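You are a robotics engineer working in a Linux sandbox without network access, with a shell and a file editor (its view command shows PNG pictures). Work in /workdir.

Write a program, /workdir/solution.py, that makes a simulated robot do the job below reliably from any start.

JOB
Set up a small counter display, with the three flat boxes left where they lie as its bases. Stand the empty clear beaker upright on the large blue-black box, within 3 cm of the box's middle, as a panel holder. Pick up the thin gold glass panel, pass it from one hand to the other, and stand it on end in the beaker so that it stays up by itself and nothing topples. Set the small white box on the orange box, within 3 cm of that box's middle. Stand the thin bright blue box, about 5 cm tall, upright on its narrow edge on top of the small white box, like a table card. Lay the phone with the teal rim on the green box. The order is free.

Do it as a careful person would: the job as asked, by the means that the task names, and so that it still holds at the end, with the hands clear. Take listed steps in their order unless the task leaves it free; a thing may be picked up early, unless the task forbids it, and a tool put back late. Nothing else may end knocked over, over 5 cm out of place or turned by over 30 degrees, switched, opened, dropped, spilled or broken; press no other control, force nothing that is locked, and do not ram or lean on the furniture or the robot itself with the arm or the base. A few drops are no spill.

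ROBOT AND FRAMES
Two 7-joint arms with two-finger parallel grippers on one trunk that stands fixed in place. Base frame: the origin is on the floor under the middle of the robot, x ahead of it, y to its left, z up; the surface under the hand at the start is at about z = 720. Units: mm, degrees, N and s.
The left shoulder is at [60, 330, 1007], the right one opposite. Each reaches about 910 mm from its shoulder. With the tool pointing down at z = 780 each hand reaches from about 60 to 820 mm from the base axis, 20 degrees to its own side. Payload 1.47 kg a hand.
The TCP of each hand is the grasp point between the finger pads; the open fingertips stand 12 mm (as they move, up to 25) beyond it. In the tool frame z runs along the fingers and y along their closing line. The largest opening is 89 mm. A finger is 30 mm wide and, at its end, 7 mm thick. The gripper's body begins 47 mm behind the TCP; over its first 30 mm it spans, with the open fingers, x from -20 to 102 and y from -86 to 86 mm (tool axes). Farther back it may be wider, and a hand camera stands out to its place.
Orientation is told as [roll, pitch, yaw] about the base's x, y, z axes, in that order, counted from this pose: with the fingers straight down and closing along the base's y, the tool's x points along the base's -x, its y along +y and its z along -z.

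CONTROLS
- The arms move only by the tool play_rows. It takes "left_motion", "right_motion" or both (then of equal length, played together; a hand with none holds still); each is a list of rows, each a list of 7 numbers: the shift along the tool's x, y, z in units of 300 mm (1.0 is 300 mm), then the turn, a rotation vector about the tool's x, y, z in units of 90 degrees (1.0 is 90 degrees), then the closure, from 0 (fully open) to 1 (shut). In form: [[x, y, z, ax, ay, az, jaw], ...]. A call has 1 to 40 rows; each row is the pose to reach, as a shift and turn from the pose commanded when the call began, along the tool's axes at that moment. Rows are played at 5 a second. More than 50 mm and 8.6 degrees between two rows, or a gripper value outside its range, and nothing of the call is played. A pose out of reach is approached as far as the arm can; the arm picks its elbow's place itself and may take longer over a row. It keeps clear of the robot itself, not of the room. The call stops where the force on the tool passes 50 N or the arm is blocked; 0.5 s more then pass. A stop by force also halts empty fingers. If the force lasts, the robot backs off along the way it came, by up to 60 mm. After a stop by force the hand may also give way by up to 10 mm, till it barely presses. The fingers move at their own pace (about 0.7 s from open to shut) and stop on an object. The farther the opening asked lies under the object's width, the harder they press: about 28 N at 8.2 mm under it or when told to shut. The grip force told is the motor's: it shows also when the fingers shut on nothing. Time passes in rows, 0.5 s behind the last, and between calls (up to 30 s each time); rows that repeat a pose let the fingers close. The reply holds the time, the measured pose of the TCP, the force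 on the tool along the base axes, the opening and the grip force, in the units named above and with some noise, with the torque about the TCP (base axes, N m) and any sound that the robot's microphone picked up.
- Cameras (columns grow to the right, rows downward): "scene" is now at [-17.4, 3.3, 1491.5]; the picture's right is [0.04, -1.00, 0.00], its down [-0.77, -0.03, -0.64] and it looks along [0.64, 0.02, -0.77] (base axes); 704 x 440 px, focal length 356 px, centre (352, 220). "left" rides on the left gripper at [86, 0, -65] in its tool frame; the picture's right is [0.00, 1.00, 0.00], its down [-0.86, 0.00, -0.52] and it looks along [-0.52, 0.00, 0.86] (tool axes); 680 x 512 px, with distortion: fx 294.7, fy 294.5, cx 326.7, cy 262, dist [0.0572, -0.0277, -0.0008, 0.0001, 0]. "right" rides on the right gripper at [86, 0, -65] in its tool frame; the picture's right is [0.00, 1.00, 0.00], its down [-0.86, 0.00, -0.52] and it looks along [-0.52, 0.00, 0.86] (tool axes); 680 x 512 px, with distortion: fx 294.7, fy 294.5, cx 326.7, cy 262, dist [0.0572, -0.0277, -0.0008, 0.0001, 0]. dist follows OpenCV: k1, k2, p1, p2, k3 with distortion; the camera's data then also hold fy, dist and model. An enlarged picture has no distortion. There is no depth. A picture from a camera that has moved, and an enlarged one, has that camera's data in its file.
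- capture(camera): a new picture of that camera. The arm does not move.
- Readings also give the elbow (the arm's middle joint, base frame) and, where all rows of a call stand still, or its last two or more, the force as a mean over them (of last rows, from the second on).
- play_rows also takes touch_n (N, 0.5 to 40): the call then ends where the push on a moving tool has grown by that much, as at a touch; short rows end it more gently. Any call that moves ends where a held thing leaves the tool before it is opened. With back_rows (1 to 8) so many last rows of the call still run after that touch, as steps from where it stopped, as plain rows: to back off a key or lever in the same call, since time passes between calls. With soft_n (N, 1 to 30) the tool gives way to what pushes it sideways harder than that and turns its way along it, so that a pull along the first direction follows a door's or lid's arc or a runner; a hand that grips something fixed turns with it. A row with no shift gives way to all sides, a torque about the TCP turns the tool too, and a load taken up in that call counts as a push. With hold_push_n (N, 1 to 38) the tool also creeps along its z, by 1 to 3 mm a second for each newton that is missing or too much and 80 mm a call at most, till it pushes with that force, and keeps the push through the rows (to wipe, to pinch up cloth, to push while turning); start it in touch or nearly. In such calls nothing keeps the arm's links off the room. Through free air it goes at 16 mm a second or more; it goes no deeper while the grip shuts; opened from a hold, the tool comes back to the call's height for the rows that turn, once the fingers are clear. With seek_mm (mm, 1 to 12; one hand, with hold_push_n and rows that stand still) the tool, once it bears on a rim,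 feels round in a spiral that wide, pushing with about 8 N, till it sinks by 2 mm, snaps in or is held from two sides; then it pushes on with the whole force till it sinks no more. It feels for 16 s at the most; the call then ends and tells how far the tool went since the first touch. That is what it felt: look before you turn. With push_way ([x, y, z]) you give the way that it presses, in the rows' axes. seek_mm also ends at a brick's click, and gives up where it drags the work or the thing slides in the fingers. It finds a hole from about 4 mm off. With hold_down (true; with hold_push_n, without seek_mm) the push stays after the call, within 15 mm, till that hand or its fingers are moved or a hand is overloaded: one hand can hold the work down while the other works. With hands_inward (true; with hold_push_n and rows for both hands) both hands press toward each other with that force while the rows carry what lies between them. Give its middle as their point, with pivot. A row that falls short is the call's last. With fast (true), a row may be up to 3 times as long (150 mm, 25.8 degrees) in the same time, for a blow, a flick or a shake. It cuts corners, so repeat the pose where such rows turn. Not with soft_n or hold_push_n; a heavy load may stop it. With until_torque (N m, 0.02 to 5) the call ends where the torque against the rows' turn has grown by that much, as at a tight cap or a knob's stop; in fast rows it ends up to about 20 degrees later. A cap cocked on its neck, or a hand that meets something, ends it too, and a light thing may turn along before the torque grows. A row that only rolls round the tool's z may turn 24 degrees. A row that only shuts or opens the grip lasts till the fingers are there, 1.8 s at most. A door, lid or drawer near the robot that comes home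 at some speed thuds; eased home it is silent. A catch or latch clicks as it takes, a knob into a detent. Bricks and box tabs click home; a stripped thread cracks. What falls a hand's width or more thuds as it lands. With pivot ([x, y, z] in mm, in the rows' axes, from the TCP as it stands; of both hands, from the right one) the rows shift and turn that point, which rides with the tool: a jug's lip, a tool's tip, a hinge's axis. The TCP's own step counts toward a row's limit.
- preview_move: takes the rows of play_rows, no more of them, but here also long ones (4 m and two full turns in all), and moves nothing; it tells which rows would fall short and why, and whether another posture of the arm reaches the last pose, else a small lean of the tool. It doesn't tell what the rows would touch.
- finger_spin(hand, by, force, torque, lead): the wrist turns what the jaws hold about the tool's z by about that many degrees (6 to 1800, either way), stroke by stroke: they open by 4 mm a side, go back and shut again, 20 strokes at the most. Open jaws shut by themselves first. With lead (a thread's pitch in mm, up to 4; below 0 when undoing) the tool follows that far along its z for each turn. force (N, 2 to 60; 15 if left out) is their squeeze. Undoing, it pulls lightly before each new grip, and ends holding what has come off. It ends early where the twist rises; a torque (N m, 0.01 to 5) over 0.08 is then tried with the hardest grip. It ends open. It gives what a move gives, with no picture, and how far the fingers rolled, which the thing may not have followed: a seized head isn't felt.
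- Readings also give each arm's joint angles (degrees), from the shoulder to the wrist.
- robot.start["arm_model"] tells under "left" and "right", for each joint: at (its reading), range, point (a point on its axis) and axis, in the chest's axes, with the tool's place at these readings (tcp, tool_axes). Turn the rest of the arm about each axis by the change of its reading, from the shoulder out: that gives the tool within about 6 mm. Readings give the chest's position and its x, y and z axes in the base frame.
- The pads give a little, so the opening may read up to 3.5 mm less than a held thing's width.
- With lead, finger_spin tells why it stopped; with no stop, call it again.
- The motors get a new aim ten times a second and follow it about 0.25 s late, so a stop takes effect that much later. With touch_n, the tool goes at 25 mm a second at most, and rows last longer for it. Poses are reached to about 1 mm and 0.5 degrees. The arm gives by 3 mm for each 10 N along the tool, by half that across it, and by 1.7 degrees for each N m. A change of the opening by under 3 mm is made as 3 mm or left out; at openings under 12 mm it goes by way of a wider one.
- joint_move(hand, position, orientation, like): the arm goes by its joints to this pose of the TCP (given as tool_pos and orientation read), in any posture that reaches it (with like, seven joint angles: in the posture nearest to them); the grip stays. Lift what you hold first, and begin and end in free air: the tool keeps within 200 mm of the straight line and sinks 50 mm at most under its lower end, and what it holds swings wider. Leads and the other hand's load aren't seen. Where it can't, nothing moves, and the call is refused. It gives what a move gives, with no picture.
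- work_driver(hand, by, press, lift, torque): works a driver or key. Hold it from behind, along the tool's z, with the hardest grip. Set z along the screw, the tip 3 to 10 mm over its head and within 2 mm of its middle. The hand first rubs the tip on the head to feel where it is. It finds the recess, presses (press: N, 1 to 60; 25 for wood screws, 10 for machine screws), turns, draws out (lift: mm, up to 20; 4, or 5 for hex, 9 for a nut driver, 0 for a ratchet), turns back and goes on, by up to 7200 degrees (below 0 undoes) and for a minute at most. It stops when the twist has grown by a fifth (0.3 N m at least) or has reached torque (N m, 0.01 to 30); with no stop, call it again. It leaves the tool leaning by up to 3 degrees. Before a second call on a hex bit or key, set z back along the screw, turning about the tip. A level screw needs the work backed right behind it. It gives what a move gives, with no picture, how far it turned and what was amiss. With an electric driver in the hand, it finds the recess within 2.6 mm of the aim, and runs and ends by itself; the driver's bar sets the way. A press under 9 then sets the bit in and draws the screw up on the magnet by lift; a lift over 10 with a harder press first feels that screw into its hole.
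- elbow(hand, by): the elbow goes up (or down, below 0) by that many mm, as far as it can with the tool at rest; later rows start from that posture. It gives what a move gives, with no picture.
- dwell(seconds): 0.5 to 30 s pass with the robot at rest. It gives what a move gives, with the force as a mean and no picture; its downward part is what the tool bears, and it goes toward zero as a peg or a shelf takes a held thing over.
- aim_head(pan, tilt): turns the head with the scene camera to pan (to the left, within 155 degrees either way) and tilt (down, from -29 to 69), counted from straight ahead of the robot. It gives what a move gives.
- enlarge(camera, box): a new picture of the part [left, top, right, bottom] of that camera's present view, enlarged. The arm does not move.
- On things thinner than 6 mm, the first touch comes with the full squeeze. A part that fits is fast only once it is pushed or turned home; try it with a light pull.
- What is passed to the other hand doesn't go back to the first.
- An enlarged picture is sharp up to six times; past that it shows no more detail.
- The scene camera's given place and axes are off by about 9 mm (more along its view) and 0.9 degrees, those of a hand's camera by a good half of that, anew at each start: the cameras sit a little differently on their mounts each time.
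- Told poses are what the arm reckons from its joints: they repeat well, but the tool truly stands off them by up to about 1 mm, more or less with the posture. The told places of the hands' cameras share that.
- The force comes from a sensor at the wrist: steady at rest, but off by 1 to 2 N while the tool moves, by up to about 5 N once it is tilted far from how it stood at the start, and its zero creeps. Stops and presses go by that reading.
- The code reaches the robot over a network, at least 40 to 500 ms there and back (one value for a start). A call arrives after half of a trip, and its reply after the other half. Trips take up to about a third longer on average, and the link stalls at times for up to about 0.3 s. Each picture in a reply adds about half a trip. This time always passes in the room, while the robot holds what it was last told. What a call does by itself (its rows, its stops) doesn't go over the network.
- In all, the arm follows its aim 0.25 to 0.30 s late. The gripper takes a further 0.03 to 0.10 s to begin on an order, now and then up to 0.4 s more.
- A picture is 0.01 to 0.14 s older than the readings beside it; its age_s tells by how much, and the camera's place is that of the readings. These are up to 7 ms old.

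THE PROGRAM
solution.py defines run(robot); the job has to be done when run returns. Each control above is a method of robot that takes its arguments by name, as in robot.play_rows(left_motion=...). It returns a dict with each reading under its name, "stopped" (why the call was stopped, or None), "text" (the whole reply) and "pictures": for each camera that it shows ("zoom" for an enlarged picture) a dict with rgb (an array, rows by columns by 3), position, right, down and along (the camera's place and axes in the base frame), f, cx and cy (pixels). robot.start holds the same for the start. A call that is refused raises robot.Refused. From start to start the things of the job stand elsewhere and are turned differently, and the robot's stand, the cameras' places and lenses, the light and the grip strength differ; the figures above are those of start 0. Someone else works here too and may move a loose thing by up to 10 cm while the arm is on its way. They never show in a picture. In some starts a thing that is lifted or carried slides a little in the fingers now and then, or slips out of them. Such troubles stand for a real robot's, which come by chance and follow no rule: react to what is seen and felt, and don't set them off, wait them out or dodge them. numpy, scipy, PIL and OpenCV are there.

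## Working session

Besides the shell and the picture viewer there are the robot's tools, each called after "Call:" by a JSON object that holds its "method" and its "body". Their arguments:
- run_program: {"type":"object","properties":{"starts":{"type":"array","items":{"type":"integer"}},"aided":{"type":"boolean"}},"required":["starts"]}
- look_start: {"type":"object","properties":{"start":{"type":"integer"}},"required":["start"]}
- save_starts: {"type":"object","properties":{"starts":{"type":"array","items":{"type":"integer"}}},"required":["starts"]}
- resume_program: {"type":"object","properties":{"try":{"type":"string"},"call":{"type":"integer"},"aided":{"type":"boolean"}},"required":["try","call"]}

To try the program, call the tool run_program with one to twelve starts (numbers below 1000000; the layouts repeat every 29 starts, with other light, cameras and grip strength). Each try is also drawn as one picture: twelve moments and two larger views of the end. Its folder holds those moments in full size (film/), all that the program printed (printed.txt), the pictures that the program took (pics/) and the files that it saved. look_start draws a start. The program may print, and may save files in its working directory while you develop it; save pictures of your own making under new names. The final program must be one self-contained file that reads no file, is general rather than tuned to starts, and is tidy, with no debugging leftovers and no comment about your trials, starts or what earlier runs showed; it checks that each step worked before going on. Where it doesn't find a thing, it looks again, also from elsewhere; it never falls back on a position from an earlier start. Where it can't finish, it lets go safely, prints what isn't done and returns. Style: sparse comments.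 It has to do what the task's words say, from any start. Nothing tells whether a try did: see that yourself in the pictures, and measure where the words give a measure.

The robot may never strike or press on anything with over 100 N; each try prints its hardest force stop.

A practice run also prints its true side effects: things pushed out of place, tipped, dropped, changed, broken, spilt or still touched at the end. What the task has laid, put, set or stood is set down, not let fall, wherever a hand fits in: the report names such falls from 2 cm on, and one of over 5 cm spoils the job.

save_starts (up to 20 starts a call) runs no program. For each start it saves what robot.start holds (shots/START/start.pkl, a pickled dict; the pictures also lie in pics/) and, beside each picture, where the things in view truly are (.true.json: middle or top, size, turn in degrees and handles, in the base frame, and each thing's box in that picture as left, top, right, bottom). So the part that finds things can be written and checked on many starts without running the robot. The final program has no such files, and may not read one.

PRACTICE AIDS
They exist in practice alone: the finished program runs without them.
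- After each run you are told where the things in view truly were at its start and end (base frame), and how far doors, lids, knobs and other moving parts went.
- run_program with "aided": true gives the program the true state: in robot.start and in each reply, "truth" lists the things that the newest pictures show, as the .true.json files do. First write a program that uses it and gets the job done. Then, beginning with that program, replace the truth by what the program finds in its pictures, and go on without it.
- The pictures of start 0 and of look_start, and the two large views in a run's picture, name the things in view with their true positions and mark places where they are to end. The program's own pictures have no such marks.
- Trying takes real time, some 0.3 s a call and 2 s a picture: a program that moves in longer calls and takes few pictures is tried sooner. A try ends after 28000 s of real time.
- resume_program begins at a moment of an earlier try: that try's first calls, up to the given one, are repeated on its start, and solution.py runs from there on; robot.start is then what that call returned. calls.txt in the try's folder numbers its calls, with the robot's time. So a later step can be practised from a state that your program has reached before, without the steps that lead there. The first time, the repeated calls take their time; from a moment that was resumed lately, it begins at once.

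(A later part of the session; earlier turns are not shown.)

```bash
cd /workdir; ls; wc -l src/*.py
```

```text
base0.py
dbg.txt
fake.py
fakeall.sh
gm.py
kin0.py
log.pkl
mosaic.py
pics
runs
shots
show.py
solution.py
src
start0
tab.py
v
  132 src/a_geom.py
  191 src/b_arm.py
  135 src/c_plan.py
   49 src/d_truth.py
  300 src/e_aided.py
   13 src/x_g.py
   11 src/x_ins.py
  831 total
```

```bash
cd /workdir; cat src/a_geom.py src/b_arm.py
```

```text
"""Sets up the counter display: beaker with panel, white box with blue card, phone."""
from itertools import product

import cv2
import numpy as np
from scipy.optimize import least_squares
from scipy.spatial.transform import Rotation

TABLE = 720.0
UP = np.array([0.0, 0.0, 1.0])
OPEN = 88.7
SIZES = {
    "dark box": (100, 190, 35), "orange box": (95, 180, 25), "green box": (85, 120, 22),
    "white box": (42, 46, 26), "blue box": (15, 62, 50), "phone": (71, 148, 8),
    "panel": (71, 149, 2), "beaker": (78, 78, 115), "pot": (74, 74, 95),
}
ROUND = ("beaker", "pot")
BEAKER_FLOOR = 4.0


class Trouble(Exception):
    """A step did not go as planned."""


# ---------------------------------------------------------------- geometry

def norm(v):
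    return np.linalg.norm(v, axis=-1)


def unit(v):
    return v / np.maximum(norm(v), 1e-9)[..., None]


def dot(a, b):
    return np.sum(a * b, axis=-1)


def across(v, axis):
    return v - axis * dot(v, axis)[..., None]


def shift(x=0.0, y=0.0, z=0.0):
    T = np.eye(4)
    T[:3, 3] = x, y, z
    return T


def turn(x=0.0, y=0.0, z=0.0):
    T = np.eye(4)
    T[:3, :3] = Rotation.from_rotvec([x, y, z], degrees=True).as_matrix()
    return T


def nudge(v):
    return shift(*v[:3]) @ turn(*v[3:6])


def frame(position, z, x):
    T = shift(*position)
    T[:3, 2] = unit(np.asarray(z, float))
    T[:3, 0] = unit(across(np.asarray(x, float), T[:3, 2]))
    T[:3, 1] = np.cross(T[:3, 2], T[:3, 0])
    return T


def apply(T, points):
    return points @ np.swapaxes(T[..., :3, :3], -1, -2) + T[..., None, :3, 3]


def apart(A, B):
    """Distance and angle between two poses."""
    cosine = (np.sum(A[:3, :3] * B[:3, :3]) - 1) / 2
    return norm(A[:3, 3] - B[:3, 3]), np.degrees(np.arccos(np.clip(cosine, -1, 1)))


def blend(A, B, t):
    rotvec = Rotation.from_matrix(A[:3, :3].T @ B[:3, :3]).as_rotvec(degrees=True)
    return shift(*(t * (B[:3, 3] - A[:3, 3]))) @ A @ turn(*(t * rotvec))


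def block(x, y, z, step=10.0):
    """Points on the surface of a box given by its three ranges."""
    axes = [np.linspace(a, b, int(np.ceil(abs(b - a) / step)) + 1) for a, b in (x, y, z)]
    points = np.array(list(product(*axes)))
    return points[((points == points.min(0)) | (points == points.max(0))).any(1)]


DOWN = turn(y=180)
inverse = np.linalg.inv


class Thing:
    def __init__(self, name, pose):
        self.name, self.pose = name, pose
        self.size = np.array(SIZES[name], float)

    @property
    def centre(self):
        return self.pose[:3, 3]

    @property
    def height(self):
        return np.abs(self.pose[2, :3]) @ self.size

    @property
    def top(self):
        return self.centre[2] + self.height / 2

    @property
    def foot(self):
        return self.centre[2] - self.height / 2

    @property
    def upright(self):
        return abs(self.pose[2, 2]) > 0.95

    def hull(self):
        half = self.size / 2
        if self.name in ROUND:
            angles = np.linspace(0, 2 * np.pi, 20, endpoint=False)
            return np.array([[half[0] * np.cos(a), half[0] * np.sin(a), z]
                             for a in angles for z in (-half[2], 0, half[2])])
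        return block(*zip(-half, half), step=25)

    def offset_from(self, other):
        return norm(self.centre[:2] - other.centre[:2])

    def rests_on(self, base, within):
        return abs(self.foot - base.top) < 6 and self.offset_from(base) < within


# ---------------------------------------------------------------- arms

def tip_length(gap):
    """How far the fingertips stand beyond the TCP; the linkage carries them forward as it shuts."""
    return np.sqrt(55.0 ** 2 - (gap / 2 - 9) ** 2) - 30.0


def finger_points(gap):
    tip, y = tip_length(gap), gap / 2
    one = np.vstack([block((-15, 15), (y, y + 7), (tip - 14, tip)),
                     block((-15, 15), (y, y + 14), (tip - 50, tip - 18), 16)])
    return np.vstack([one, one * [1, -1, 1]])


def body_points(gap):
    knuckle = 53 + 0.38 * gap
    link = np.array([[x, y, z] for x in (-15, 15) for y, z in
                     zip(np.linspace(gap / 2 + 20, knuckle, 4), np.linspace(-34, -62, 4))])
    wrist = [[48 * np.cos(a), 48 * np.sin(a), z] for a in np.arange(10) * np.pi / 5
             for z in (-130, -170, -210)]
    return np.vstack([link, link * [1, -1, 1], wrist,
                      block((-26, 26), (-50, 50), (-100, -47), 20),
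                      block((-55, -35), (-15, 15), (-120, -72), 30),
                      block((70, 104), (-15, 15), (-85, -47), 20)])


UNDERSIDE = 66 * unit(np.array([(x, y, -1.0) for x, y in product((-1.2, 0, 1.2), repeat=2)]))


class Arm:
    UPPER, FORE, OFFSET, TOOL = 297.7, 351.2, 76.0, 247.0
    SPAN, ROLL = 634.0, 150.0

    def __init__(self, robot, readings, side):
        self.robot, self.readings, self.side = robot, readings, side
        self.sign = 1 if side == "left" else -1
        self.shoulder = np.add(readings["chest position"], readings["arm_model"][side]["point"][0])
        self.opening = OPEN
        self.load = None
        self.in_hand = None

    def read(self, name):
        return self.readings[f"{self.side}_{name}"]

    @property
    def pose(self):
        T = shift(*self.read("tool_pos"))
        T[:3, :3] = Rotation.from_euler("xyz", self.read("orientation"), degrees=True).as_matrix()
        return T @ DOWN

    @property
    def gap(self):
        return self.read("finger_gap")

    def wrist(self, position, z):
        """Shoulder-to-wrist span, direction of the wrist offset and wrist bend, with the elbow up."""
        centre = position - self.TOOL * z
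        back = self.shoulder - centre
        inward = unit(across(back, z))
        span = norm(back - self.OFFSET * inward)
        for _ in range(3):
            line = self.OFFSET * inward - back
            length = np.clip(norm(line), 100, self.UPPER + self.FORE - 1)
            line = unit(line)
            slope = np.arccos((length ** 2 + self.FORE ** 2 - self.UPPER ** 2) / (2 * length * self.FORE))
            slope = (slope + np.radians(12.7))[..., None]
            fore = line * np.cos(slope) - unit(across(UP, line)) * np.sin(slope)
            inward = -unit(across(fore, z))
        bend = np.degrees(np.arctan2(norm(np.cross(fore, z)), dot(fore, z)))
        folded = dot(inward, back) < 0
        return span, inward, np.where(folded, -bend, bend)

    def posture(self, T):
        span, inward, bend = self.wrist(T[..., :3, 3], T[..., :3, 2])
        roll = self.sign * np.degrees(np.arctan2(-dot(inward, T[..., :3, 1]), -dot(inward, T[..., :3, 0])))
        return span, roll, bend

    def strain(self, T):
        """Cost of holding these poses; infinite where the arm cannot."""
        span, roll, bend = self.posture(T)
        cost = np.maximum(span - 610, 0) / 12 + np.maximum(abs(roll) - 135, 0) / 15 + np.maximum(40 - bend, 0) / 10
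        return np.where((span < self.SPAN) & (span > 230) & (abs(roll) < self.ROLL + 12) & (bend > 20), cost, np.inf)

    def outline(self, poses, gap):
        """Points on the hand's body, the wrist and the forearm at these poses."""
        position, z = poses[:, :3, 3], poses[:, :3, 2]
        centre = position - self.TOOL * z
        wrist = centre + self.OFFSET * self.wrist(position, z)[1]
        fore = unit(self.shoulder + [0, 0, 120] - wrist)
        joints = np.stack([centre] + [wrist + d * fore for d in (0, 50, 100, 150, 200)], 1)
        links = (joints[:, :, None] + UNDERSIDE).reshape(len(poses), -1, 3)
        return np.concatenate([apply(poses, body_points(gap)), links], 1)

    def pose_at(self, position, z, roll):
        inward = self.wrist(position, z)[1]
        return frame(position, z, -inward) @ turn(z=-self.sign * roll)

    def pulled_in(self, position, z):
        position = np.array(position, float)
        for _ in range(40):
            excess = self.wrist(position, z)[0] - self.SPAN
            if excess < 0.1:
                break
            position += max(excess, 1) * unit(across(self.shoulder - position, UP))
        return position

    def route(self, goal, height):
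        """Poses up to the height, across and down to the goal, the wrist rolling the way it can."""
        start = self.pose
        first, last = self.posture(start)[1], self.posture(goal)[1]
        first += 360 * np.round((self.read("joint angles")[6] - first) / 360)
        a, b = start[:3, 3], goal[:3, 3]
        high_a, high_b = ([p[0], p[1], max(p[2], height)] for p in (a, b))
        path = []
        for p, q, t0, t1 in ((a, high_a, 0, 0), (high_a, high_b, 0, 1), (high_b, b, 1, 1)):
            p, q = np.array(p), np.array(q)
            count = norm(q - p) / 20 + (t1 - t0) * (abs(last - first) + apart(start, goal)[1]) / 15
            for s in np.linspace(0, 1, int(np.ceil(count)) + 1)[1:]:
                t = t0 + s * (t1 - t0)
                z = unit(start[:3, 2] * (1 - t) + goal[:3, 2] * t)
                path.append(self.pose_at(self.pulled_in(p + s * (q - p), z), z, first + t * (last - first)))
        return path[:-1] + [goal]

    def call(self, poses, **options):
        base, rows = inverse(self.pose), []
        for T in poses:
            step = base @ T
            rotvec = Rotation.from_matrix(step[:3, :3]).as_rotvec(degrees=True)
            rows.append([*(step[:3, 3] / 300).tolist(), *(rotvec / 90).tolist(), float(1 - self.opening / OPEN)])
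        reply = self.robot.play_rows(**{f"{self.side}_motion": rows}, **options)
        self.readings.update(reply)
        return reply["stopped"]

    def follow(self, path, pace=1.0, **options):
        """Plays the path with eased ends. Returns why it was stopped, or None."""
        path = [self.pose] + list(path)
        steps = [max(d / 44, a / 7.5, 1e-6) / pace for d, a in (apart(A, B) for A, B in zip(path, path[1:]))]
        marks = np.concatenate([[0], np.cumsum(steps)])
        count = int(np.ceil(marks[-1])) + (0 if options else 2)
        speed = np.ones(count) if options else np.minimum(np.minimum(np.arange(count), np.arange(count)[::-1]) + 1, 3)
        poses = []
        for mark in np.cumsum(speed) / speed.sum() * marks[-1]:
            k = min(np.searchsorted(marks, mark) - 1, len(steps) - 1)
            poses.append(blend(path[k], path[k + 1], (mark - marks[k]) / steps[k]))
        while poses:
            count = next((k for k, T in enumerate(poses[:40]) if apart(self.pose, T)[1] > 168), 40)
            chunk, poses = poses[:count], poses[count:]
            stopped = self.call(chunk, **options)
            if stopped:
                return stopped
            distance, angle = apart(self.pose, chunk[-1])
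            if distance > 5.5 or (poses and angle > 1.0):
                if not poses or distance > 12 or angle > 4:
                    return "fell short"
                return self.follow([chunk[-1]] + poses, pace, **options)
        return None

    def move(self, path, pace=1.0):
        stopped = self.follow(path, pace)
        if stopped:
            raise Trouble(f"the {self.side} arm stopped: {stopped}")

    def feel(self, goal, step, force=3.5):
        """Moves toward the goal in short rows; tells whether something was touched."""
        stopped = self.follow([goal], step / 44, touch_n=force)
        if stopped and "as much as was asked" not in stopped:
            raise Trouble(f"the {self.side} arm stopped: {stopped}")
        return bool(stopped)

    def set_opening(self, opening, rows=1):
        """Drives the fingers to an opening, over several rows for a gentle pace."""
        stages = np.linspace(self.gap, np.clip(opening, 0, OPEN), rows + 1)[1:]
        self.opening = stages[-1]
        motion = [[0.0] * 6 + [float(np.clip(1 - gap / OPEN, 0, 1))] for gap in [*stages, stages[-1]]]
        self.readings.update(self.robot.play_rows(**{f"{self.side}_motion": motion}))

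    def swivel(self):
        """How far the elbow hangs under its highest place, in mm."""
        T = self.pose
        line = T[:3, 3] - self.TOOL * T[:3, 2] + self.OFFSET * self.wrist(T[:3, 3], T[:3, 2])[1] - self.shoulder
        out = across(self.read("elbow") - self.shoulder, unit(line))
        return np.degrees(np.arctan2(self.sign * out @ unit(np.cross(UP, line)), out @ unit(across(UP, unit(line)))))

    def raise_elbow(self):
        if abs(self.swivel()) > 30 and abs(self.posture(self.pose)[1]) < self.ROLL:
            self.readings.update(self.robot.elbow(hand=self.side, by=200))

    def holds(self):
        return self.gap > self.opening + 1.5 and self.read("gripper_force") > 5
```

```bash
cd /workdir; cat src/c_plan.py src/d_truth.py
```

```text
# ---------------------------------------------------------------- free space and grasps

CELL, CORNER, GRID = 4.0, np.array([100.0, -800.0]), (250, 400)
HOVER = 70.0
GRIP_DEPTH = {"phone": 10, "white box": 20, "blue box": 32, "beaker": 40, "panel": 16}


def cells(points):
    index = np.clip(np.round((points[..., :2] - CORNER) / CELL).astype(int), 0, np.subtract(GRID, 1))
    return index[..., 0], index[..., 1]


def disc(radius):
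    return cv2.getStructuringElement(cv2.MORPH_ELLIPSE, (2 * int(radius) + 1,) * 2)


def footprint(thing, margin=0):
    mask = np.zeros(GRID, np.uint8)
    outline = np.stack(cells(apply(thing.pose, thing.hull()))[::-1], 1).astype(np.int32)
    cv2.fillConvexPoly(mask, cv2.convexHull(outline), 1)
    return cv2.dilate(mask, disc(margin / CELL)) > 0


class Heights:
    """A height map of obstacles that tells how far poses keep from them."""
    RADII = (0, 4, 8, 12, 20, 32)

    def __init__(self, heights):
        self.maps = [cv2.dilate(heights.astype(np.float32), disc(r / CELL)) for r in self.RADII]

    def clearance(self, world):
        index, z = cells(world), world[..., 2]
        best = np.clip(z - self.maps[0][index], -20, 40)
        for radius, heights in zip(self.RADII[1:], self.maps[1:]):
            best = np.minimum(best, np.hypot(radius - 2, np.maximum(z - heights[index], 0)))
        return best.min(-1)


class Space:
    """Known things are hard obstacles; the clutter map errs on the tall side, so it only costs."""

    def __init__(self, things, clutter):
        heights = np.zeros(GRID)
        for thing in things:
            heights = np.maximum(heights, footprint(thing) * thing.top)
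        self.known, self.clutter = Heights(heights), Heights(clutter)

    def cost(self, points):
        known, clutter = self.known.clearance(points), self.clutter.clearance(points)
        cost = (np.maximum(24 - known, 0) / 7) ** 2 + (np.maximum(12 - clutter, 0) / 8) ** 2
        return np.where(known > 3, cost, np.inf)

    def hand_cost(self, arm, poses, gap, floor):
        body = arm.outline(poses, gap)
        low = body[..., 2].min(-1) - floor
        cost = self.cost(np.concatenate([body, apply(poses, finger_points(gap))], 1)) + (np.maximum(20 - low, 0) / 5) ** 2
        return np.where(low > 8, cost, np.inf)


class Grasp:
    def __init__(self, pose, in_hand, width, cost, on_floor=False):
        self.pose, self.in_hand, self.width, self.cost, self.on_floor = pose, in_hand, width, cost, on_floor
        self.opening = min(width + 34, OPEN)


def closing_lines(thing):
    """Directions across which a thing fits the jaws, with its width and its length beside them."""
    axes = thing.pose[:3, :3].T
    if thing.name in ROUND and thing.upright:
        return [(turn(z=a)[:3, 0], thing.size[0], 0) for a in range(0, 360, 15)]
    level = np.argsort(abs(axes[:, 2]))[:2]
    return [(sign * axes[a], thing.size[a], thing.size[b])
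            for a, b in (level, level[::-1]) for sign in (1, -1) if thing.size[a] < 80]


def grasps(thing, floor, slides, leans=(0, 10, 20, 30, 38, 46)):
    """Grips from above. A twisted one lets the closing jaws turn the thing into line."""
    pad = np.array(list(product(np.arange(-15, 15.1), np.arange(-36, 0.1))))
    upward = thing.pose[:3, np.argmax(abs(thing.pose[2, :3]))]
    upward = upward * np.sign(upward[2])
    twists = (0,) if thing.name in ROUND else (0, -4, 4, -8, 8)
    skews = (0, -3, 3, -6, 6) if thing.foot > floor + 30 else (0,)
    found = []
    for (line, width, length), lean in product(closing_lines(thing), sorted({*leans, *(-a for a in leans)})):
        base = frame(thing.centre, -upward, np.cross(line, -upward))
        sine, cosine = np.sin(np.radians(lean)), np.cos(np.radians(lean))
        lowest = floor + 1 + 15 * abs(sine)
        tip = max(thing.top - GRIP_DEPTH[thing.name] * cosine, lowest)
        along, depth = pad[:, 0] * cosine + pad[:, 1] * sine, pad[:, 1] * cosine - pad[:, 0] * sine
        touching = abs(tip - depth - thing.centre[2]) < thing.height / 2 + 0.5
        reach_in = shift(-along[touching].mean(), 0, thing.centre[2] - tip) @ turn(y=lean) @ shift(z=-tip_length(width))
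        for (slide, slide_cost), skew, twist in product(slides, skews, twists):
            contact = base @ shift(slide)
            square = contact @ turn(x=skew) @ reach_in
            cost = slide_cost + (lean / 22) ** 2 + (skew / 3) ** 2 + (twist / 3.5) ** 2
            found.append(Grasp(contact @ turn(z=twist) @ inverse(contact) @ square, inverse(square) @ thing.pose,
                               width, cost, tip == lowest))
    return found


def reach_cost(arm, poses, rise=HOVER):
    return arm.strain(poses) + arm.strain(shift(z=rise) @ poses) / 2


def rank_grasps(arm, candidates, space, floor, keep=40):
    """The cheapest grasps that this arm can make, as (cost, grasp)."""
    poses = np.array([g.pose for g in candidates])
    cost = np.array([g.cost for g in candidates]) + reach_cost(arm, poses)
    for opening in {g.opening for g in candidates}:
        rows = [k for k in np.argsort(cost)[:900] if np.isfinite(cost[k]) and candidates[k].opening == opening]
        if rows:
            cost[rows] += space.hand_cost(arm, poses[rows], opening, floor) - 1000
    return [(cost[k] + 1000, candidates[k]) for k in np.argsort(cost)[:keep] if cost[k] < 0]


class Spots:
    """Poses in which a thing may be set down, with their costs."""

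    def __init__(self, thing, poses, costs, space, floor):
        self.space, self.floor = space, floor
        costs = np.array(costs) + space.cost(apply(np.array(poses), thing.hull()))
        keep = [k for k in np.argsort(costs)[:400] if np.isfinite(costs[k])]
        self.poses, self.costs = np.array(poses)[keep], costs[keep]

    def best(self, arm, in_hand, width):
        """The cost and the thing's pose for the best spot, held like this."""
        tools = self.poses @ inverse(in_hand)
        cost = self.costs + reach_cost(arm, tools)
        rows = [k for k in np.argsort(cost)[:60] if np.isfinite(cost[k])]
        if not rows:
            return np.inf, None
        cost = cost[rows] + self.space.hand_cost(arm, tools[rows], min(width + 20, OPEN), self.floor)
        return cost.min(), self.poses[rows[np.argmin(cost)]]


# ---------------------------------------------------------------- seeing (true state, for practice)
import pickle
DBG = open('dbg.txt', 'w')
def print(*a):
    DBG.write(' '.join(map(str, a)) + '\n'); DBG.flush()
TRUE = {"screen box": "dark box", "back cover box": "orange box", "battery box": "green box", "wipes box": "white box",
        "blue flux box": "blue box", "teal phone": "phone", "gold glass back": "panel", "clear water beaker": "beaker"}


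class Eyes:
    def __init__(self, robot, readings, arms):
        self.robot, self.readings, self.arms = robot, readings, arms
        self.things, self.log, self.last = {}, [], {}
        self.clutter = np.zeros(GRID)
        self.take(robot.start.get("truth", []), "start")
        c = self.things["panel"].centre
        self.things["pot"] = Thing("pot", shift(c[0], c[1], TABLE + 47.5))
        self.clutter[cells(np.array([c[0] + 110, 0]))[0]:, cells(np.array([0, c[1] + 440]))[1]:] = 880

    def take(self, truth, tag):
        for t in truth:
            key = (t.get("centre"), t.get("yaw"), t.get("tilt"))
            if self.last.get(t["name"], key) != key:
                print("   truth", tag, t["name"], key, t.get("foot_top_z"))
            self.last[t["name"]] = key
            if t["name"] in TRUE:
                name = TRUE[t["name"]]
                if any(a.load is not None and a.load.name == name for a in self.arms.values()):
                    continue
                pose = shift(*t["centre"]) @ turn(z=t["yaw"] - (90 if name == "panel" else 0))
                pose[2, 3] = np.mean(t["foot_top_z"])
                if name in self.things:
                    self.things[name].pose = pose
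                else:
                    self.things[name] = Thing(name, pose)

    def look(self, camera, tag, box=None):
        reply = self.robot.capture(camera=camera) if box is None else self.robot.enlarge(camera=camera, box=box)
        picture = dict(list(reply["pictures"].values())[0])
        picture["rgb"] = cv2.imencode(".png", picture["rgb"])[1]
        self.log.append(dict(camera=camera, tag=tag, picture=picture, truth=reply.get("truth"), box=box,
                             readings={k: v for k, v in self.readings.items() if k not in ("pictures", "text", "truth")},
                             loads={s: (a.load.name, a.in_hand) for s, a in self.arms.items() if a.load}))
        self.take(reply.get("truth", []), tag)

    def save(self):
        pickle.dump(self.log, open("log.pkl", "wb"))
```

```bash
cd /workdir; cat src/e_aided.py
```

```text
# ---------------------------------------------------------------- the job

class Job:
    def __init__(self, robot):
        self.robot, self.readings = robot, dict(robot.start)
        self.arms = {side: Arm(robot, self.readings, side) for side in ("left", "right")}
        self.eyes = Eyes(robot, self.readings, self.arms)
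        self.things = self.eyes.things

    def say(self, *words):
        print(f"[{self.readings['t']:.0f}]", *words)

    def state(self, arm, tag):
        span, roll, bend = arm.posture(arm.pose)
        self.say(tag, arm.side, arm.read("tool_pos"), arm.read("orientation"), "gap", arm.gap, "grip", arm.read("gripper_force"),
                 "F", arm.read("contact_force"), "M", arm.read("moment"), f"span {span:.0f} roll {roll:.0f}/{arm.read('joint angles')[6]} sw {arm.swivel():.0f}",
                 (self.readings["stopped"] or "")[:60], self.readings.get("sound", ""))

    def space(self, *without):
        held = [arm.load.name for arm in self.arms.values() if arm.load]
        return Space([t for t in self.things.values() if t.name not in (*without, *held)], self.eyes.clutter)

    def travel(self, arm, goal, opening=None):
        space = self.space()
        if opening is not None:
            arm.opening = opening
        gap = max(arm.gap, arm.opening)
        points = finger_points(gap)
        if arm.load:
            points = np.vstack([points, apply(arm.in_hand, arm.load.hull())])
        def shape(poses):
            return np.concatenate([arm.outline(poses, gap), apply(poses, points)], 1)
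        ends = np.array([arm.pose, goal])
        wanted = [min(28, h.clearance(shape(ends)).min() - 1) for h in (space.known, space.clutter)]
        for height in np.arange(min(ends[:, 2, 3]), 1200, 30):
            path = arm.route(goal, height)
            swept = shape(np.array(path))
            if (swept[..., 2].min() > min(TABLE + 35, shape(ends)[..., 2].min() - 1) and
                    all(h.clearance(swept).min() >= w for h, w in zip((space.known, space.clutter), wanted))):
                break
        arm.move(path, 0.8 if arm.load else 1.0)
        arm.raise_elbow()

    def park(self, arm):
        goal = shift(380, arm.sign * 440, 1040) @ turn(z=arm.sign * 90) @ DOWN
        if apart(arm.pose, goal)[0] > 20:
            self.travel(arm, goal, OPEN)

    def other(self, arm):
        return self.arms["right" if arm.side == "left" else "left"]

    def survey(self):
        self.readings.update(self.robot.aim_head(pan=0, tilt=50))
        for arm in self.arms.values():
            self.park(self.other(arm))
            s = arm.sign
            for position, yaw, lean in (((420, 130, 1010), 0, 0), ((560, 40, 980), 90, 12), ((640, 200, 980), 180, 20),
                                        ((520, 330, 1000), 270, 0))[::-1 if s < 0 else 1]:
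                goal = shift(position[0], s * position[1], position[2]) @ turn(y=-lean) @ turn(z=s * yaw) @ DOWN
                self.travel(arm, goal)
                self.eyes.look(arm.side, "survey")
                self.state(arm, "survey")
            self.park(arm)
        self.eyes.look("scene", "survey")
        self.eyes.look("scene", "survey", [150, 80, 554, 332])

    def spots_on(self, thing, base, period=90):
        heading = np.degrees(np.arctan2(base.pose[1, 0], base.pose[0, 0]))
        poses, costs = [], []
        for yaw in range(0, 360, 15):
            poses.append(shift(*base.centre[:2], base.top + thing.size[2] / 2) @ turn(z=heading + yaw))
            costs.append(0 if thing.name in ROUND else min(yaw % period, -yaw % period) / 15)
        below = [t.name for t in self.things.values() if t.top < base.top + 1 and t.offset_from(base) < 40]
        return Spots(thing, poses, costs, self.space(thing.name, *below), base.top)

    def spots_between(self, thing):
        poses, costs = [], []
        for x, y, yaw in product(range(500, 700, 25), range(-200, 0, 25), range(0, 360, 30)):
            poses.append(shift(x, y, TABLE + thing.size[2] / 2) @ turn(z=yaw))
            costs.append(norm(np.subtract((x, y), self.beaker_home)) / 30)
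        return Spots(thing, poses, costs, self.space(thing.name), TABLE)

    def choose(self, thing, candidates, rate, arms=None):
        space, best = self.space(thing.name), (np.inf, None, None)
        for arm in arms or self.arms.values():
            for cost, grasp in rank_grasps(arm, candidates, space, TABLE):
                if cost < best[0]:
                    cost += rate(arm, grasp)
                    if cost < best[0]:
                        best = cost, arm, grasp
        return best

    def pick(self, thing, plan):
        for _ in range(4):
            cost, arm, grasp = plan()
            if arm is None:
                raise Trouble(f"no way to take the {thing.name}")
            self.say("pick", thing.name, arm.side, f"cost {cost:.1f} own {grasp.cost:.1f}")
            seen = thing.pose.copy()
            self.park(self.other(arm))
            self.travel(arm, shift(z=HOVER) @ grasp.pose, grasp.opening)
            self.eyes.look(arm.side, "hover " + thing.name)
            if apart(seen, thing.pose)[0] < 5:
                break
        goal = grasp.pose
        arm.move([shift(z=GRIP_DEPTH[thing.name] + 6) @ goal])
        if arm.feel(goal, 5):
            self.state(arm, "touched early")
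            raise Trouble("touched early")
        if grasp.on_floor:
            advance = (tip_length(grasp.width) - tip_length(arm.gap)) * abs(goal[2, 2])
            touched = arm.feel(shift(z=-advance - 5) @ goal, 1.5, 3)
            self.state(arm, f"floor {touched} expected {goal[2, 3] - advance - 1:.1f}")
            goal = shift(z=arm.pose[2, 3] + advance + 1 - goal[2, 3]) @ goal
            arm.move([goal])
        self.eyes.look(arm.side, "around " + thing.name)
        arm.set_opening(grasp.width - 9, 4)
        self.state(arm, "gripped")
        if not arm.holds():
            raise Trouble("missed")
        arm.load, arm.in_hand = thing, grasp.in_hand
        arm.move([shift(z=50) @ arm.pose], 0.4)
        self.state(arm, "lifted")
        self.eyes.look(arm.side, "lifted " + thing.name)
        return arm, grasp

    def place(self, arm, width, spots):
        thing = arm.load
        for _ in range(3):
            cost, pose = spots().best(arm, arm.in_hand, width)
            goal = pose @ inverse(arm.in_hand)
            if apart(arm.pose, shift(z=40) @ goal)[0] < 3:
                break
            self.travel(arm, shift(z=40) @ goal)
            self.eyes.look(arm.side, "over " + thing.name)
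            self.state(arm, "over")
        self.eyes.look("scene", "over " + thing.name)
        touched = arm.feel(shift(z=4) @ goal, 4) or arm.feel(shift(z=-8) @ goal, 1.2, 3)
        self.state(arm, f"down {touched} expected {goal[2, 3]:.1f}")
        if thing.name == "beaker":
            start, gaps = arm.pose, [arm.gap]
            way = -arm.sign * np.sign(arm.posture(start)[1]) * -1
            axis = shift(*(start @ arm.in_hand)[:3, 3])
            for k in (1, 2, 3):
                arm.set_opening(OPEN)
                arm.call([axis @ turn(z=-way * k * 90 / 14) @ inverse(axis) @ start])
                arm.set_opening(69, 2)
                gaps.append(arm.gap)
            phase = np.degrees(np.arctan2(gaps[1] - gaps[3], gaps[0] - gaps[2])) / 14
            self.widest = np.degrees(np.arctan2(start[1, 1], start[0, 1])) - way * phase
            self.say("gauge", gaps, "widest", self.widest % (360 / 14))
        arm.set_opening(width + 20, 3)
        thing.pose, arm.load = pose, None
        arm.move([shift(z=HOVER) @ arm.pose], 0.6)
        self.eyes.look(arm.side, "left " + thing.name)

    def put(self, name, base):
        thing = self.things[name]
        slides = [(s, (s / 14) ** 2) for s in ((0, -12, 12, -24, 24, -36, 36) if name == "phone" else (0,))]
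        for _ in range(2):
            spots = [lambda: self.spots_on(thing, self.things[base], 180 if name == "phone" else 90)]

            def plan():
                candidates = [g for g in grasps(thing, TABLE, slides) if name != "blue box" or g.width < 20]
                s = spots[0]()
                return self.choose(thing, candidates, lambda arm, g: s.best(arm, g.in_hand, g.width)[0])

            direct = plan()[0] < 12 or name != "phone"
            if not direct:
                spots[0] = lambda: self.spots_between(thing)
            arm, grasp = self.pick(thing, plan)
            self.place(arm, grasp.width, spots[0])
            if direct:
                return

    def insertion(self, arm, in_hand, end):
        beaker = self.things["beaker"]
        poses = np.array([shift(*beaker.centre[:2], beaker.foot + BEAKER_FLOOR + 74.5) @ turn(z=yaw) @ turn(x=90 * end)
                          for yaw in self.widest + np.arange(14) * 360 / 14])
        tools = poses @ inverse(in_hand)
        cost = reach_cost(arm, tools, 140) + self.space("beaker", "panel").hand_cost(arm, tools, OPEN, TABLE)
        return cost.min(), poses[np.argmin(cost)]

    def handover(self, giver, in_hand):
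        taker, panel, space = self.other(giver), self.things["panel"], self.space("panel")
        end = -np.sign(inverse(in_hand)[1, 3] + inverse(in_hand)[1, 2] * 5)
        places = np.array([shift(x, y, z) @ turn(z=yaw) @ turn(y=roll) @ turn(x=rise) @ turn(z=90 - 90 * end)
                           for x, y, z, yaw, rise, roll in product((420, 480, 540), range(-150, 151, 75), (880, 930, 980, 1030),
                                                                   np.array([-20, 0, 20]) + (180 if giver.side == "left" else 0),
                                                                   (0, 15, 30, 45), (0,))])
        gives = places @ inverse(in_hand)
        give_cost = giver.strain(gives) + (places[:, 2, 3] - 880) / 100 + (1 + gives[:, 2, 2]) * 4
        best = np.inf, None, None
        for flip, lean in product((0, 180), (0, -15, 15)):
            hold = frame((0, end * 63, 0), (0, -end, 0), (0, 0, 1)) @ turn(z=flip) @ turn(y=lean) @ shift(z=15 - tip_length(71))
            takes = places @ hold
            cost = give_cost + taker.strain(takes) + taker.strain(takes @ shift(z=-60)) + (1 + takes[:, 2, 2]) * 4
            cost += (lean / 15) ** 2 + self.insertion(taker, inverse(hold), end)[0]
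            rows = [k for k in np.argsort(cost)[:200] if np.isfinite(cost[k])]
            if rows:
                cost = cost[rows] + space.hand_cost(giver, gives[rows], OPEN, TABLE) + space.hand_cost(taker, takes[rows], OPEN, TABLE)
                cost += space.hand_cost(taker, takes[rows] @ shift(z=-60), OPEN, TABLE) + space.cost(apply(places[rows], panel.hull()))
                if cost.min() < best[0]:
                    best = cost.min(), places[rows[np.argmin(cost)]], hold
        return (*best, end)

    def stand_panel(self):
        panel, beaker = self.things["panel"], self.things["beaker"]

        def plan():
            candidates = grasps(panel, TABLE, [(s, c) for s, c in ((-42, 0), (42, 0), (-50, 0.5), (50, 0.5))])
            candidates = [g for g in candidates if (g.pose @ [0, 0, 5, 1])[1] < panel.centre[1]]
            return self.choose(panel, candidates, lambda arm, g: 0, [self.arms["right"]])

        giver, grasp = self.pick(panel, plan)
        taker = self.other(giver)
        cost, place, hold, end = self.handover(giver, giver.in_hand)
        self.say("handover", cost, np.round(place[:3], 2).tolist())
        self.travel(giver, place @ inverse(giver.in_hand))
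        self.state(giver, "offering")
        self.eyes.look(giver.side, "offer")
        place = giver.pose @ giver.in_hand
        self.travel(taker, place @ hold @ shift(z=-60), OPEN)
        self.eyes.look(taker.side, "offered")
        taker.move([place @ hold @ shift(z=-35)])
        touched = taker.feel(place @ hold, 5)
        self.state(taker, f"around {touched}")
        self.eyes.look(taker.side, "around offered")
        taker.set_opening(71 - 9, 4)
        self.state(taker, "taken")
        self.state(giver, "taken")
        giver.set_opening(OPEN, 2)
        taker.load, taker.in_hand, giver.load = panel, inverse(taker.pose) @ place, None
        giver.move([giver.pose @ shift(z=-70)])
        self.eyes.look(taker.side, "taken")
        self.park(giver)
        for _ in range(2):
            pose = self.insertion(taker, taker.in_hand, end)[1]
            goal = pose @ inverse(taker.in_hand)
            self.travel(taker, shift(z=135) @ goal)
            self.eyes.look(taker.side, "over beaker")
        self.eyes.look("scene", "over beaker")
        self.state(taker, "over beaker")
        for z, step in ((100, 3), (30, 4), (-8, 1.2)):
            touched = taker.feel(shift(z=z) @ goal, step, 3)
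            self.state(taker, f"in {touched} left {taker.pose[2, 3] - goal[2, 3]:.1f}")
            self.eyes.look(taker.side, "inserting")
            if touched:
                break
        taker.set_opening(OPEN, 3)
        panel.pose, taker.load = pose, None
        taker.move([shift(z=60) @ taker.pose], 0.6)
        self.eyes.look(taker.side, "left panel")
        panel.pose = pose
        self.things["beaker"].size[2] = 115 + 2 * 65

    def run(self):
        self.survey()
        self.widest = 0
        self.beaker_home = self.things["beaker"].centre[:2].copy()
        steps = [lambda: self.put("beaker", "dark box"), lambda: self.put("phone", "green box"),
                 lambda: self.put("white box", "orange box"), lambda: self.put("blue box", "white box"), self.stand_panel]
        retries = 3
        while steps:
            step = steps.pop(0)
            try:
                step()
            except Trouble as trouble:
                if retries and "no way" not in str(trouble):
                    steps.insert(0, step)
                    retries -= 1
                self.say("TROUBLE", trouble)
                print(self.readings["text"].split("head pan")[1])
                for arm in self.arms.values():
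                    self.eyes.look(arm.side, "trouble")
                    self.state(arm, "trouble")
                    if arm.load and arm.holds():
                        return
                    arm.load = None
                    if arm.pose[2, 3] < 1000:
                        arm.set_opening(OPEN)
                        arm.load = None
                        arm.follow([shift(z=60) @ arm.pose])
                for arm in self.arms.values():
                    self.park(arm)
                self.eyes.look("scene", "trouble", [150, 80, 554, 332])
        for arm in self.arms.values():
            self.park(arm)
        self.eyes.look("scene", "end")
        self.eyes.look("scene", "end", [150, 80, 554, 332])
        for arm in self.arms.values():
            self.eyes.look(arm.side, "end")


def run(robot):
    job = Job(robot)
    try:
        job.run()
    finally:
        job.eyes.save()
```

```bash
cd /workdir; cat show.py mosaic.py fake.py; python show.py runs/012_start3 | head -80; ls runs; ls runs/012_start3
```

```text
import pickle,sys,cv2
from mosaic import mosaic
log=pickle.load(open(sys.argv[1]+'/log.pkl','rb'))
if len(sys.argv)==2: print([(k,e['camera'][0],e['tag']) for k,e in enumerate(log)])
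else:
    ims=[]
    for k in sys.argv[2:]:
        e=log[int(k)]; im=cv2.imdecode(e['picture']['rgb'],1)[...,::-1].copy(); cv2.putText(im,f"{k} {e['camera']} {e['tag']}",(5,18),0,.6,(255,0,255),2); ims.append(im)
    mosaic(ims,3 if len(ims)>4 else 2,'v/m.png',0.72 if len(ims)>4 else 1)
import sys,cv2,numpy as np
def mosaic(files,cols,out,scale=1.0):
    ims=[cv2.imread(f) if isinstance(f,str) else f for f in files]
    h=max(i.shape[0] for i in ims); w=max(i.shape[1] for i in ims)
    rows=(len(ims)+cols-1)//cols
    M=np.zeros((rows*h,cols*w,3),np.uint8)
    for k,i in enumerate(ims):
        M[k//cols*h:k//cols*h+i.shape[0],k%cols*w:k%cols*w+i.shape[1]]=i
    if scale!=1: M=cv2.resize(M,None,fx=scale,fy=scale,interpolation=cv2.INTER_AREA)
    cv2.imwrite(out,M)
if __name__=='__main__':
    mosaic(sys.argv[4:],int(sys.argv[2]),sys.argv[1],float(sys.argv[3]))
import pickle,json,glob,sys,time
import numpy as np
import solution as S
from scipy.spatial.transform import Rotation
class Fake:
    def __init__(s,n):
        s.start=pickle.load(open(f'shots/{n}/start.pkl','rb')); d={}
        for f in glob.glob(f'shots/{n}/pics/*.true.json'):
            for t in json.load(open(f))['things']: d[t['name']]=t
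        s.start['truth']=list(d.values()); s.st=dict(s.start); s.arms={h:S.Arm(None,s.st,h) for h in ('left','right')}
    def aim_head(s,**k): return {}
    elbow=aim_head
    def capture(s,**k): return {'pictures':{'a':{'rgb':np.zeros((4,4,3),np.uint8)}}}
    enlarge=capture
    def play_rows(s,left_motion=None,right_motion=None,**k):
        h='left' if left_motion else 'right'; rows=left_motion or right_motion; a=s.arms[h]; T0=a.pose; prev=T0
        assert len(rows)<=40
        for r in rows:
            T=T0@S.shift(*np.array(r[:3])*300)@S.turn(*np.array(r[3:6])*90); d,an=S.apart(prev,T); assert d<=50 and an<=8.6,(d,an); prev=T
            sp,roll,bend=a.posture(T)
            if sp>640 or abs(roll)>172 or bend<12: print('  !! limit',h,np.round(T[:3,3]),sp,roll,bend)
        s.st[h+'_tool_pos']=T[:3,3].round(1).tolist(); s.st[h+'_orientation']=Rotation.from_matrix((T@S.DOWN)[:3,:3]).as_euler('xyz',degrees=True).round(1).tolist()
        s.st[h+'_joint angles']=[0]*6+[round(float(roll))]; s.st[h+'_finger_gap']=round(min(88.7,(1-r[6])*88.7+7),1); s.st[h+'_gripper_force']=20
        s.st['t']+=len(rows)*.2+.6
        return dict(s.st)
for n in map(int,sys.argv[1:]):
    t=time.time(); print('== start',n); S.run(Fake(n)); print('cpu',time.time()-t)
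[(0, 'l', 'survey'), (1, 'l', 'survey'), (2, 'l', 'survey'), (3, 'l', 'survey'), (4, 'r', 'survey'), (5, 'r', 'survey'), (6, 'r', 'survey'), (7, 'r', 'survey'), (8, 's', 'survey'), (9, 's', 'survey'), (10, 'l', 'hover beaker'), (11, 'l', 'around beaker'), (12, 'l', 'lifted beaker'), (13, 'l', 'over beaker'), (14, 's', 'over beaker'), (15, 'l', 'left beaker'), (16, 'l', 'hover phone'), (17, 'l', 'around phone'), (18, 'l', 'lifted phone'), (19, 'l', 'trouble'), (20, 'r', 'trouble'), (21, 's', 'trouble'), (22, 'l', 'hover phone'), (23, 'l', 'around phone'), (24, 'l', 'lifted phone'), (25, 'l', 'over phone'), (26, 's', 'over phone'), (27, 'l', 'left phone'), (28, 'l', 'hover white box'), (29, 'l', 'around white box'), (30, 'l', 'lifted white box'), (31, 'l', 'over white box'), (32, 's', 'over white box'), (33, 'l', 'left white box'), (34, 'l', 'hover blue box'), (35, 'l', 'around blue box'), (36, 'l', 'lifted blue box'), (37, 'l', 'over blue box'), (38, 's', 'over blue box'), (39, 'l', 'left blue box'), (40, 'r', 'hover panel'), (41, 'r', 'around panel'), (42, 'r', 'lifted panel'), (43, 'r', 'offer'), (44, 'l', 'offered'), (45, 'l', 'around offered'), (46, 'l', 'taken'), (47, 'l', 'over beaker'), (48, 'l', 'over beaker'), (49, 's', 'over beaker'), (50, 'l', 'inserting'), (51, 'l', 'left panel'), (52, 's', 'end'), (53, 's', 'end'), (54, 'l', 'end'), (55, 'r', 'end')]
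003_start0
004_start0
005_start0
006_start0
007_start0
008_start0
009_start0
010_start0
011_start0
012_start17
012_start3
012_start38
012_start6
012_start7
012_start8
calls.txt
dbg.txt
film
film.png
log.pkl
pics
printed.txt
solution.py
```

View /workdir/start0/pics/000_scene.png

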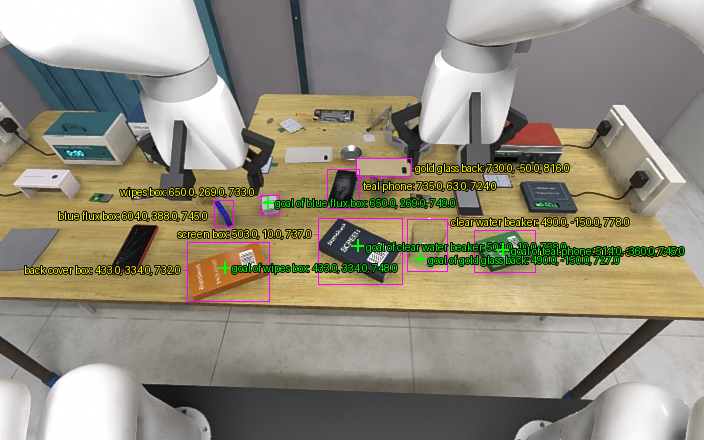

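```bash
cd /workdir; python show.py runs/012_start3 0 1 2 3 4 5 6 7 9
```

```text
(no output)
```

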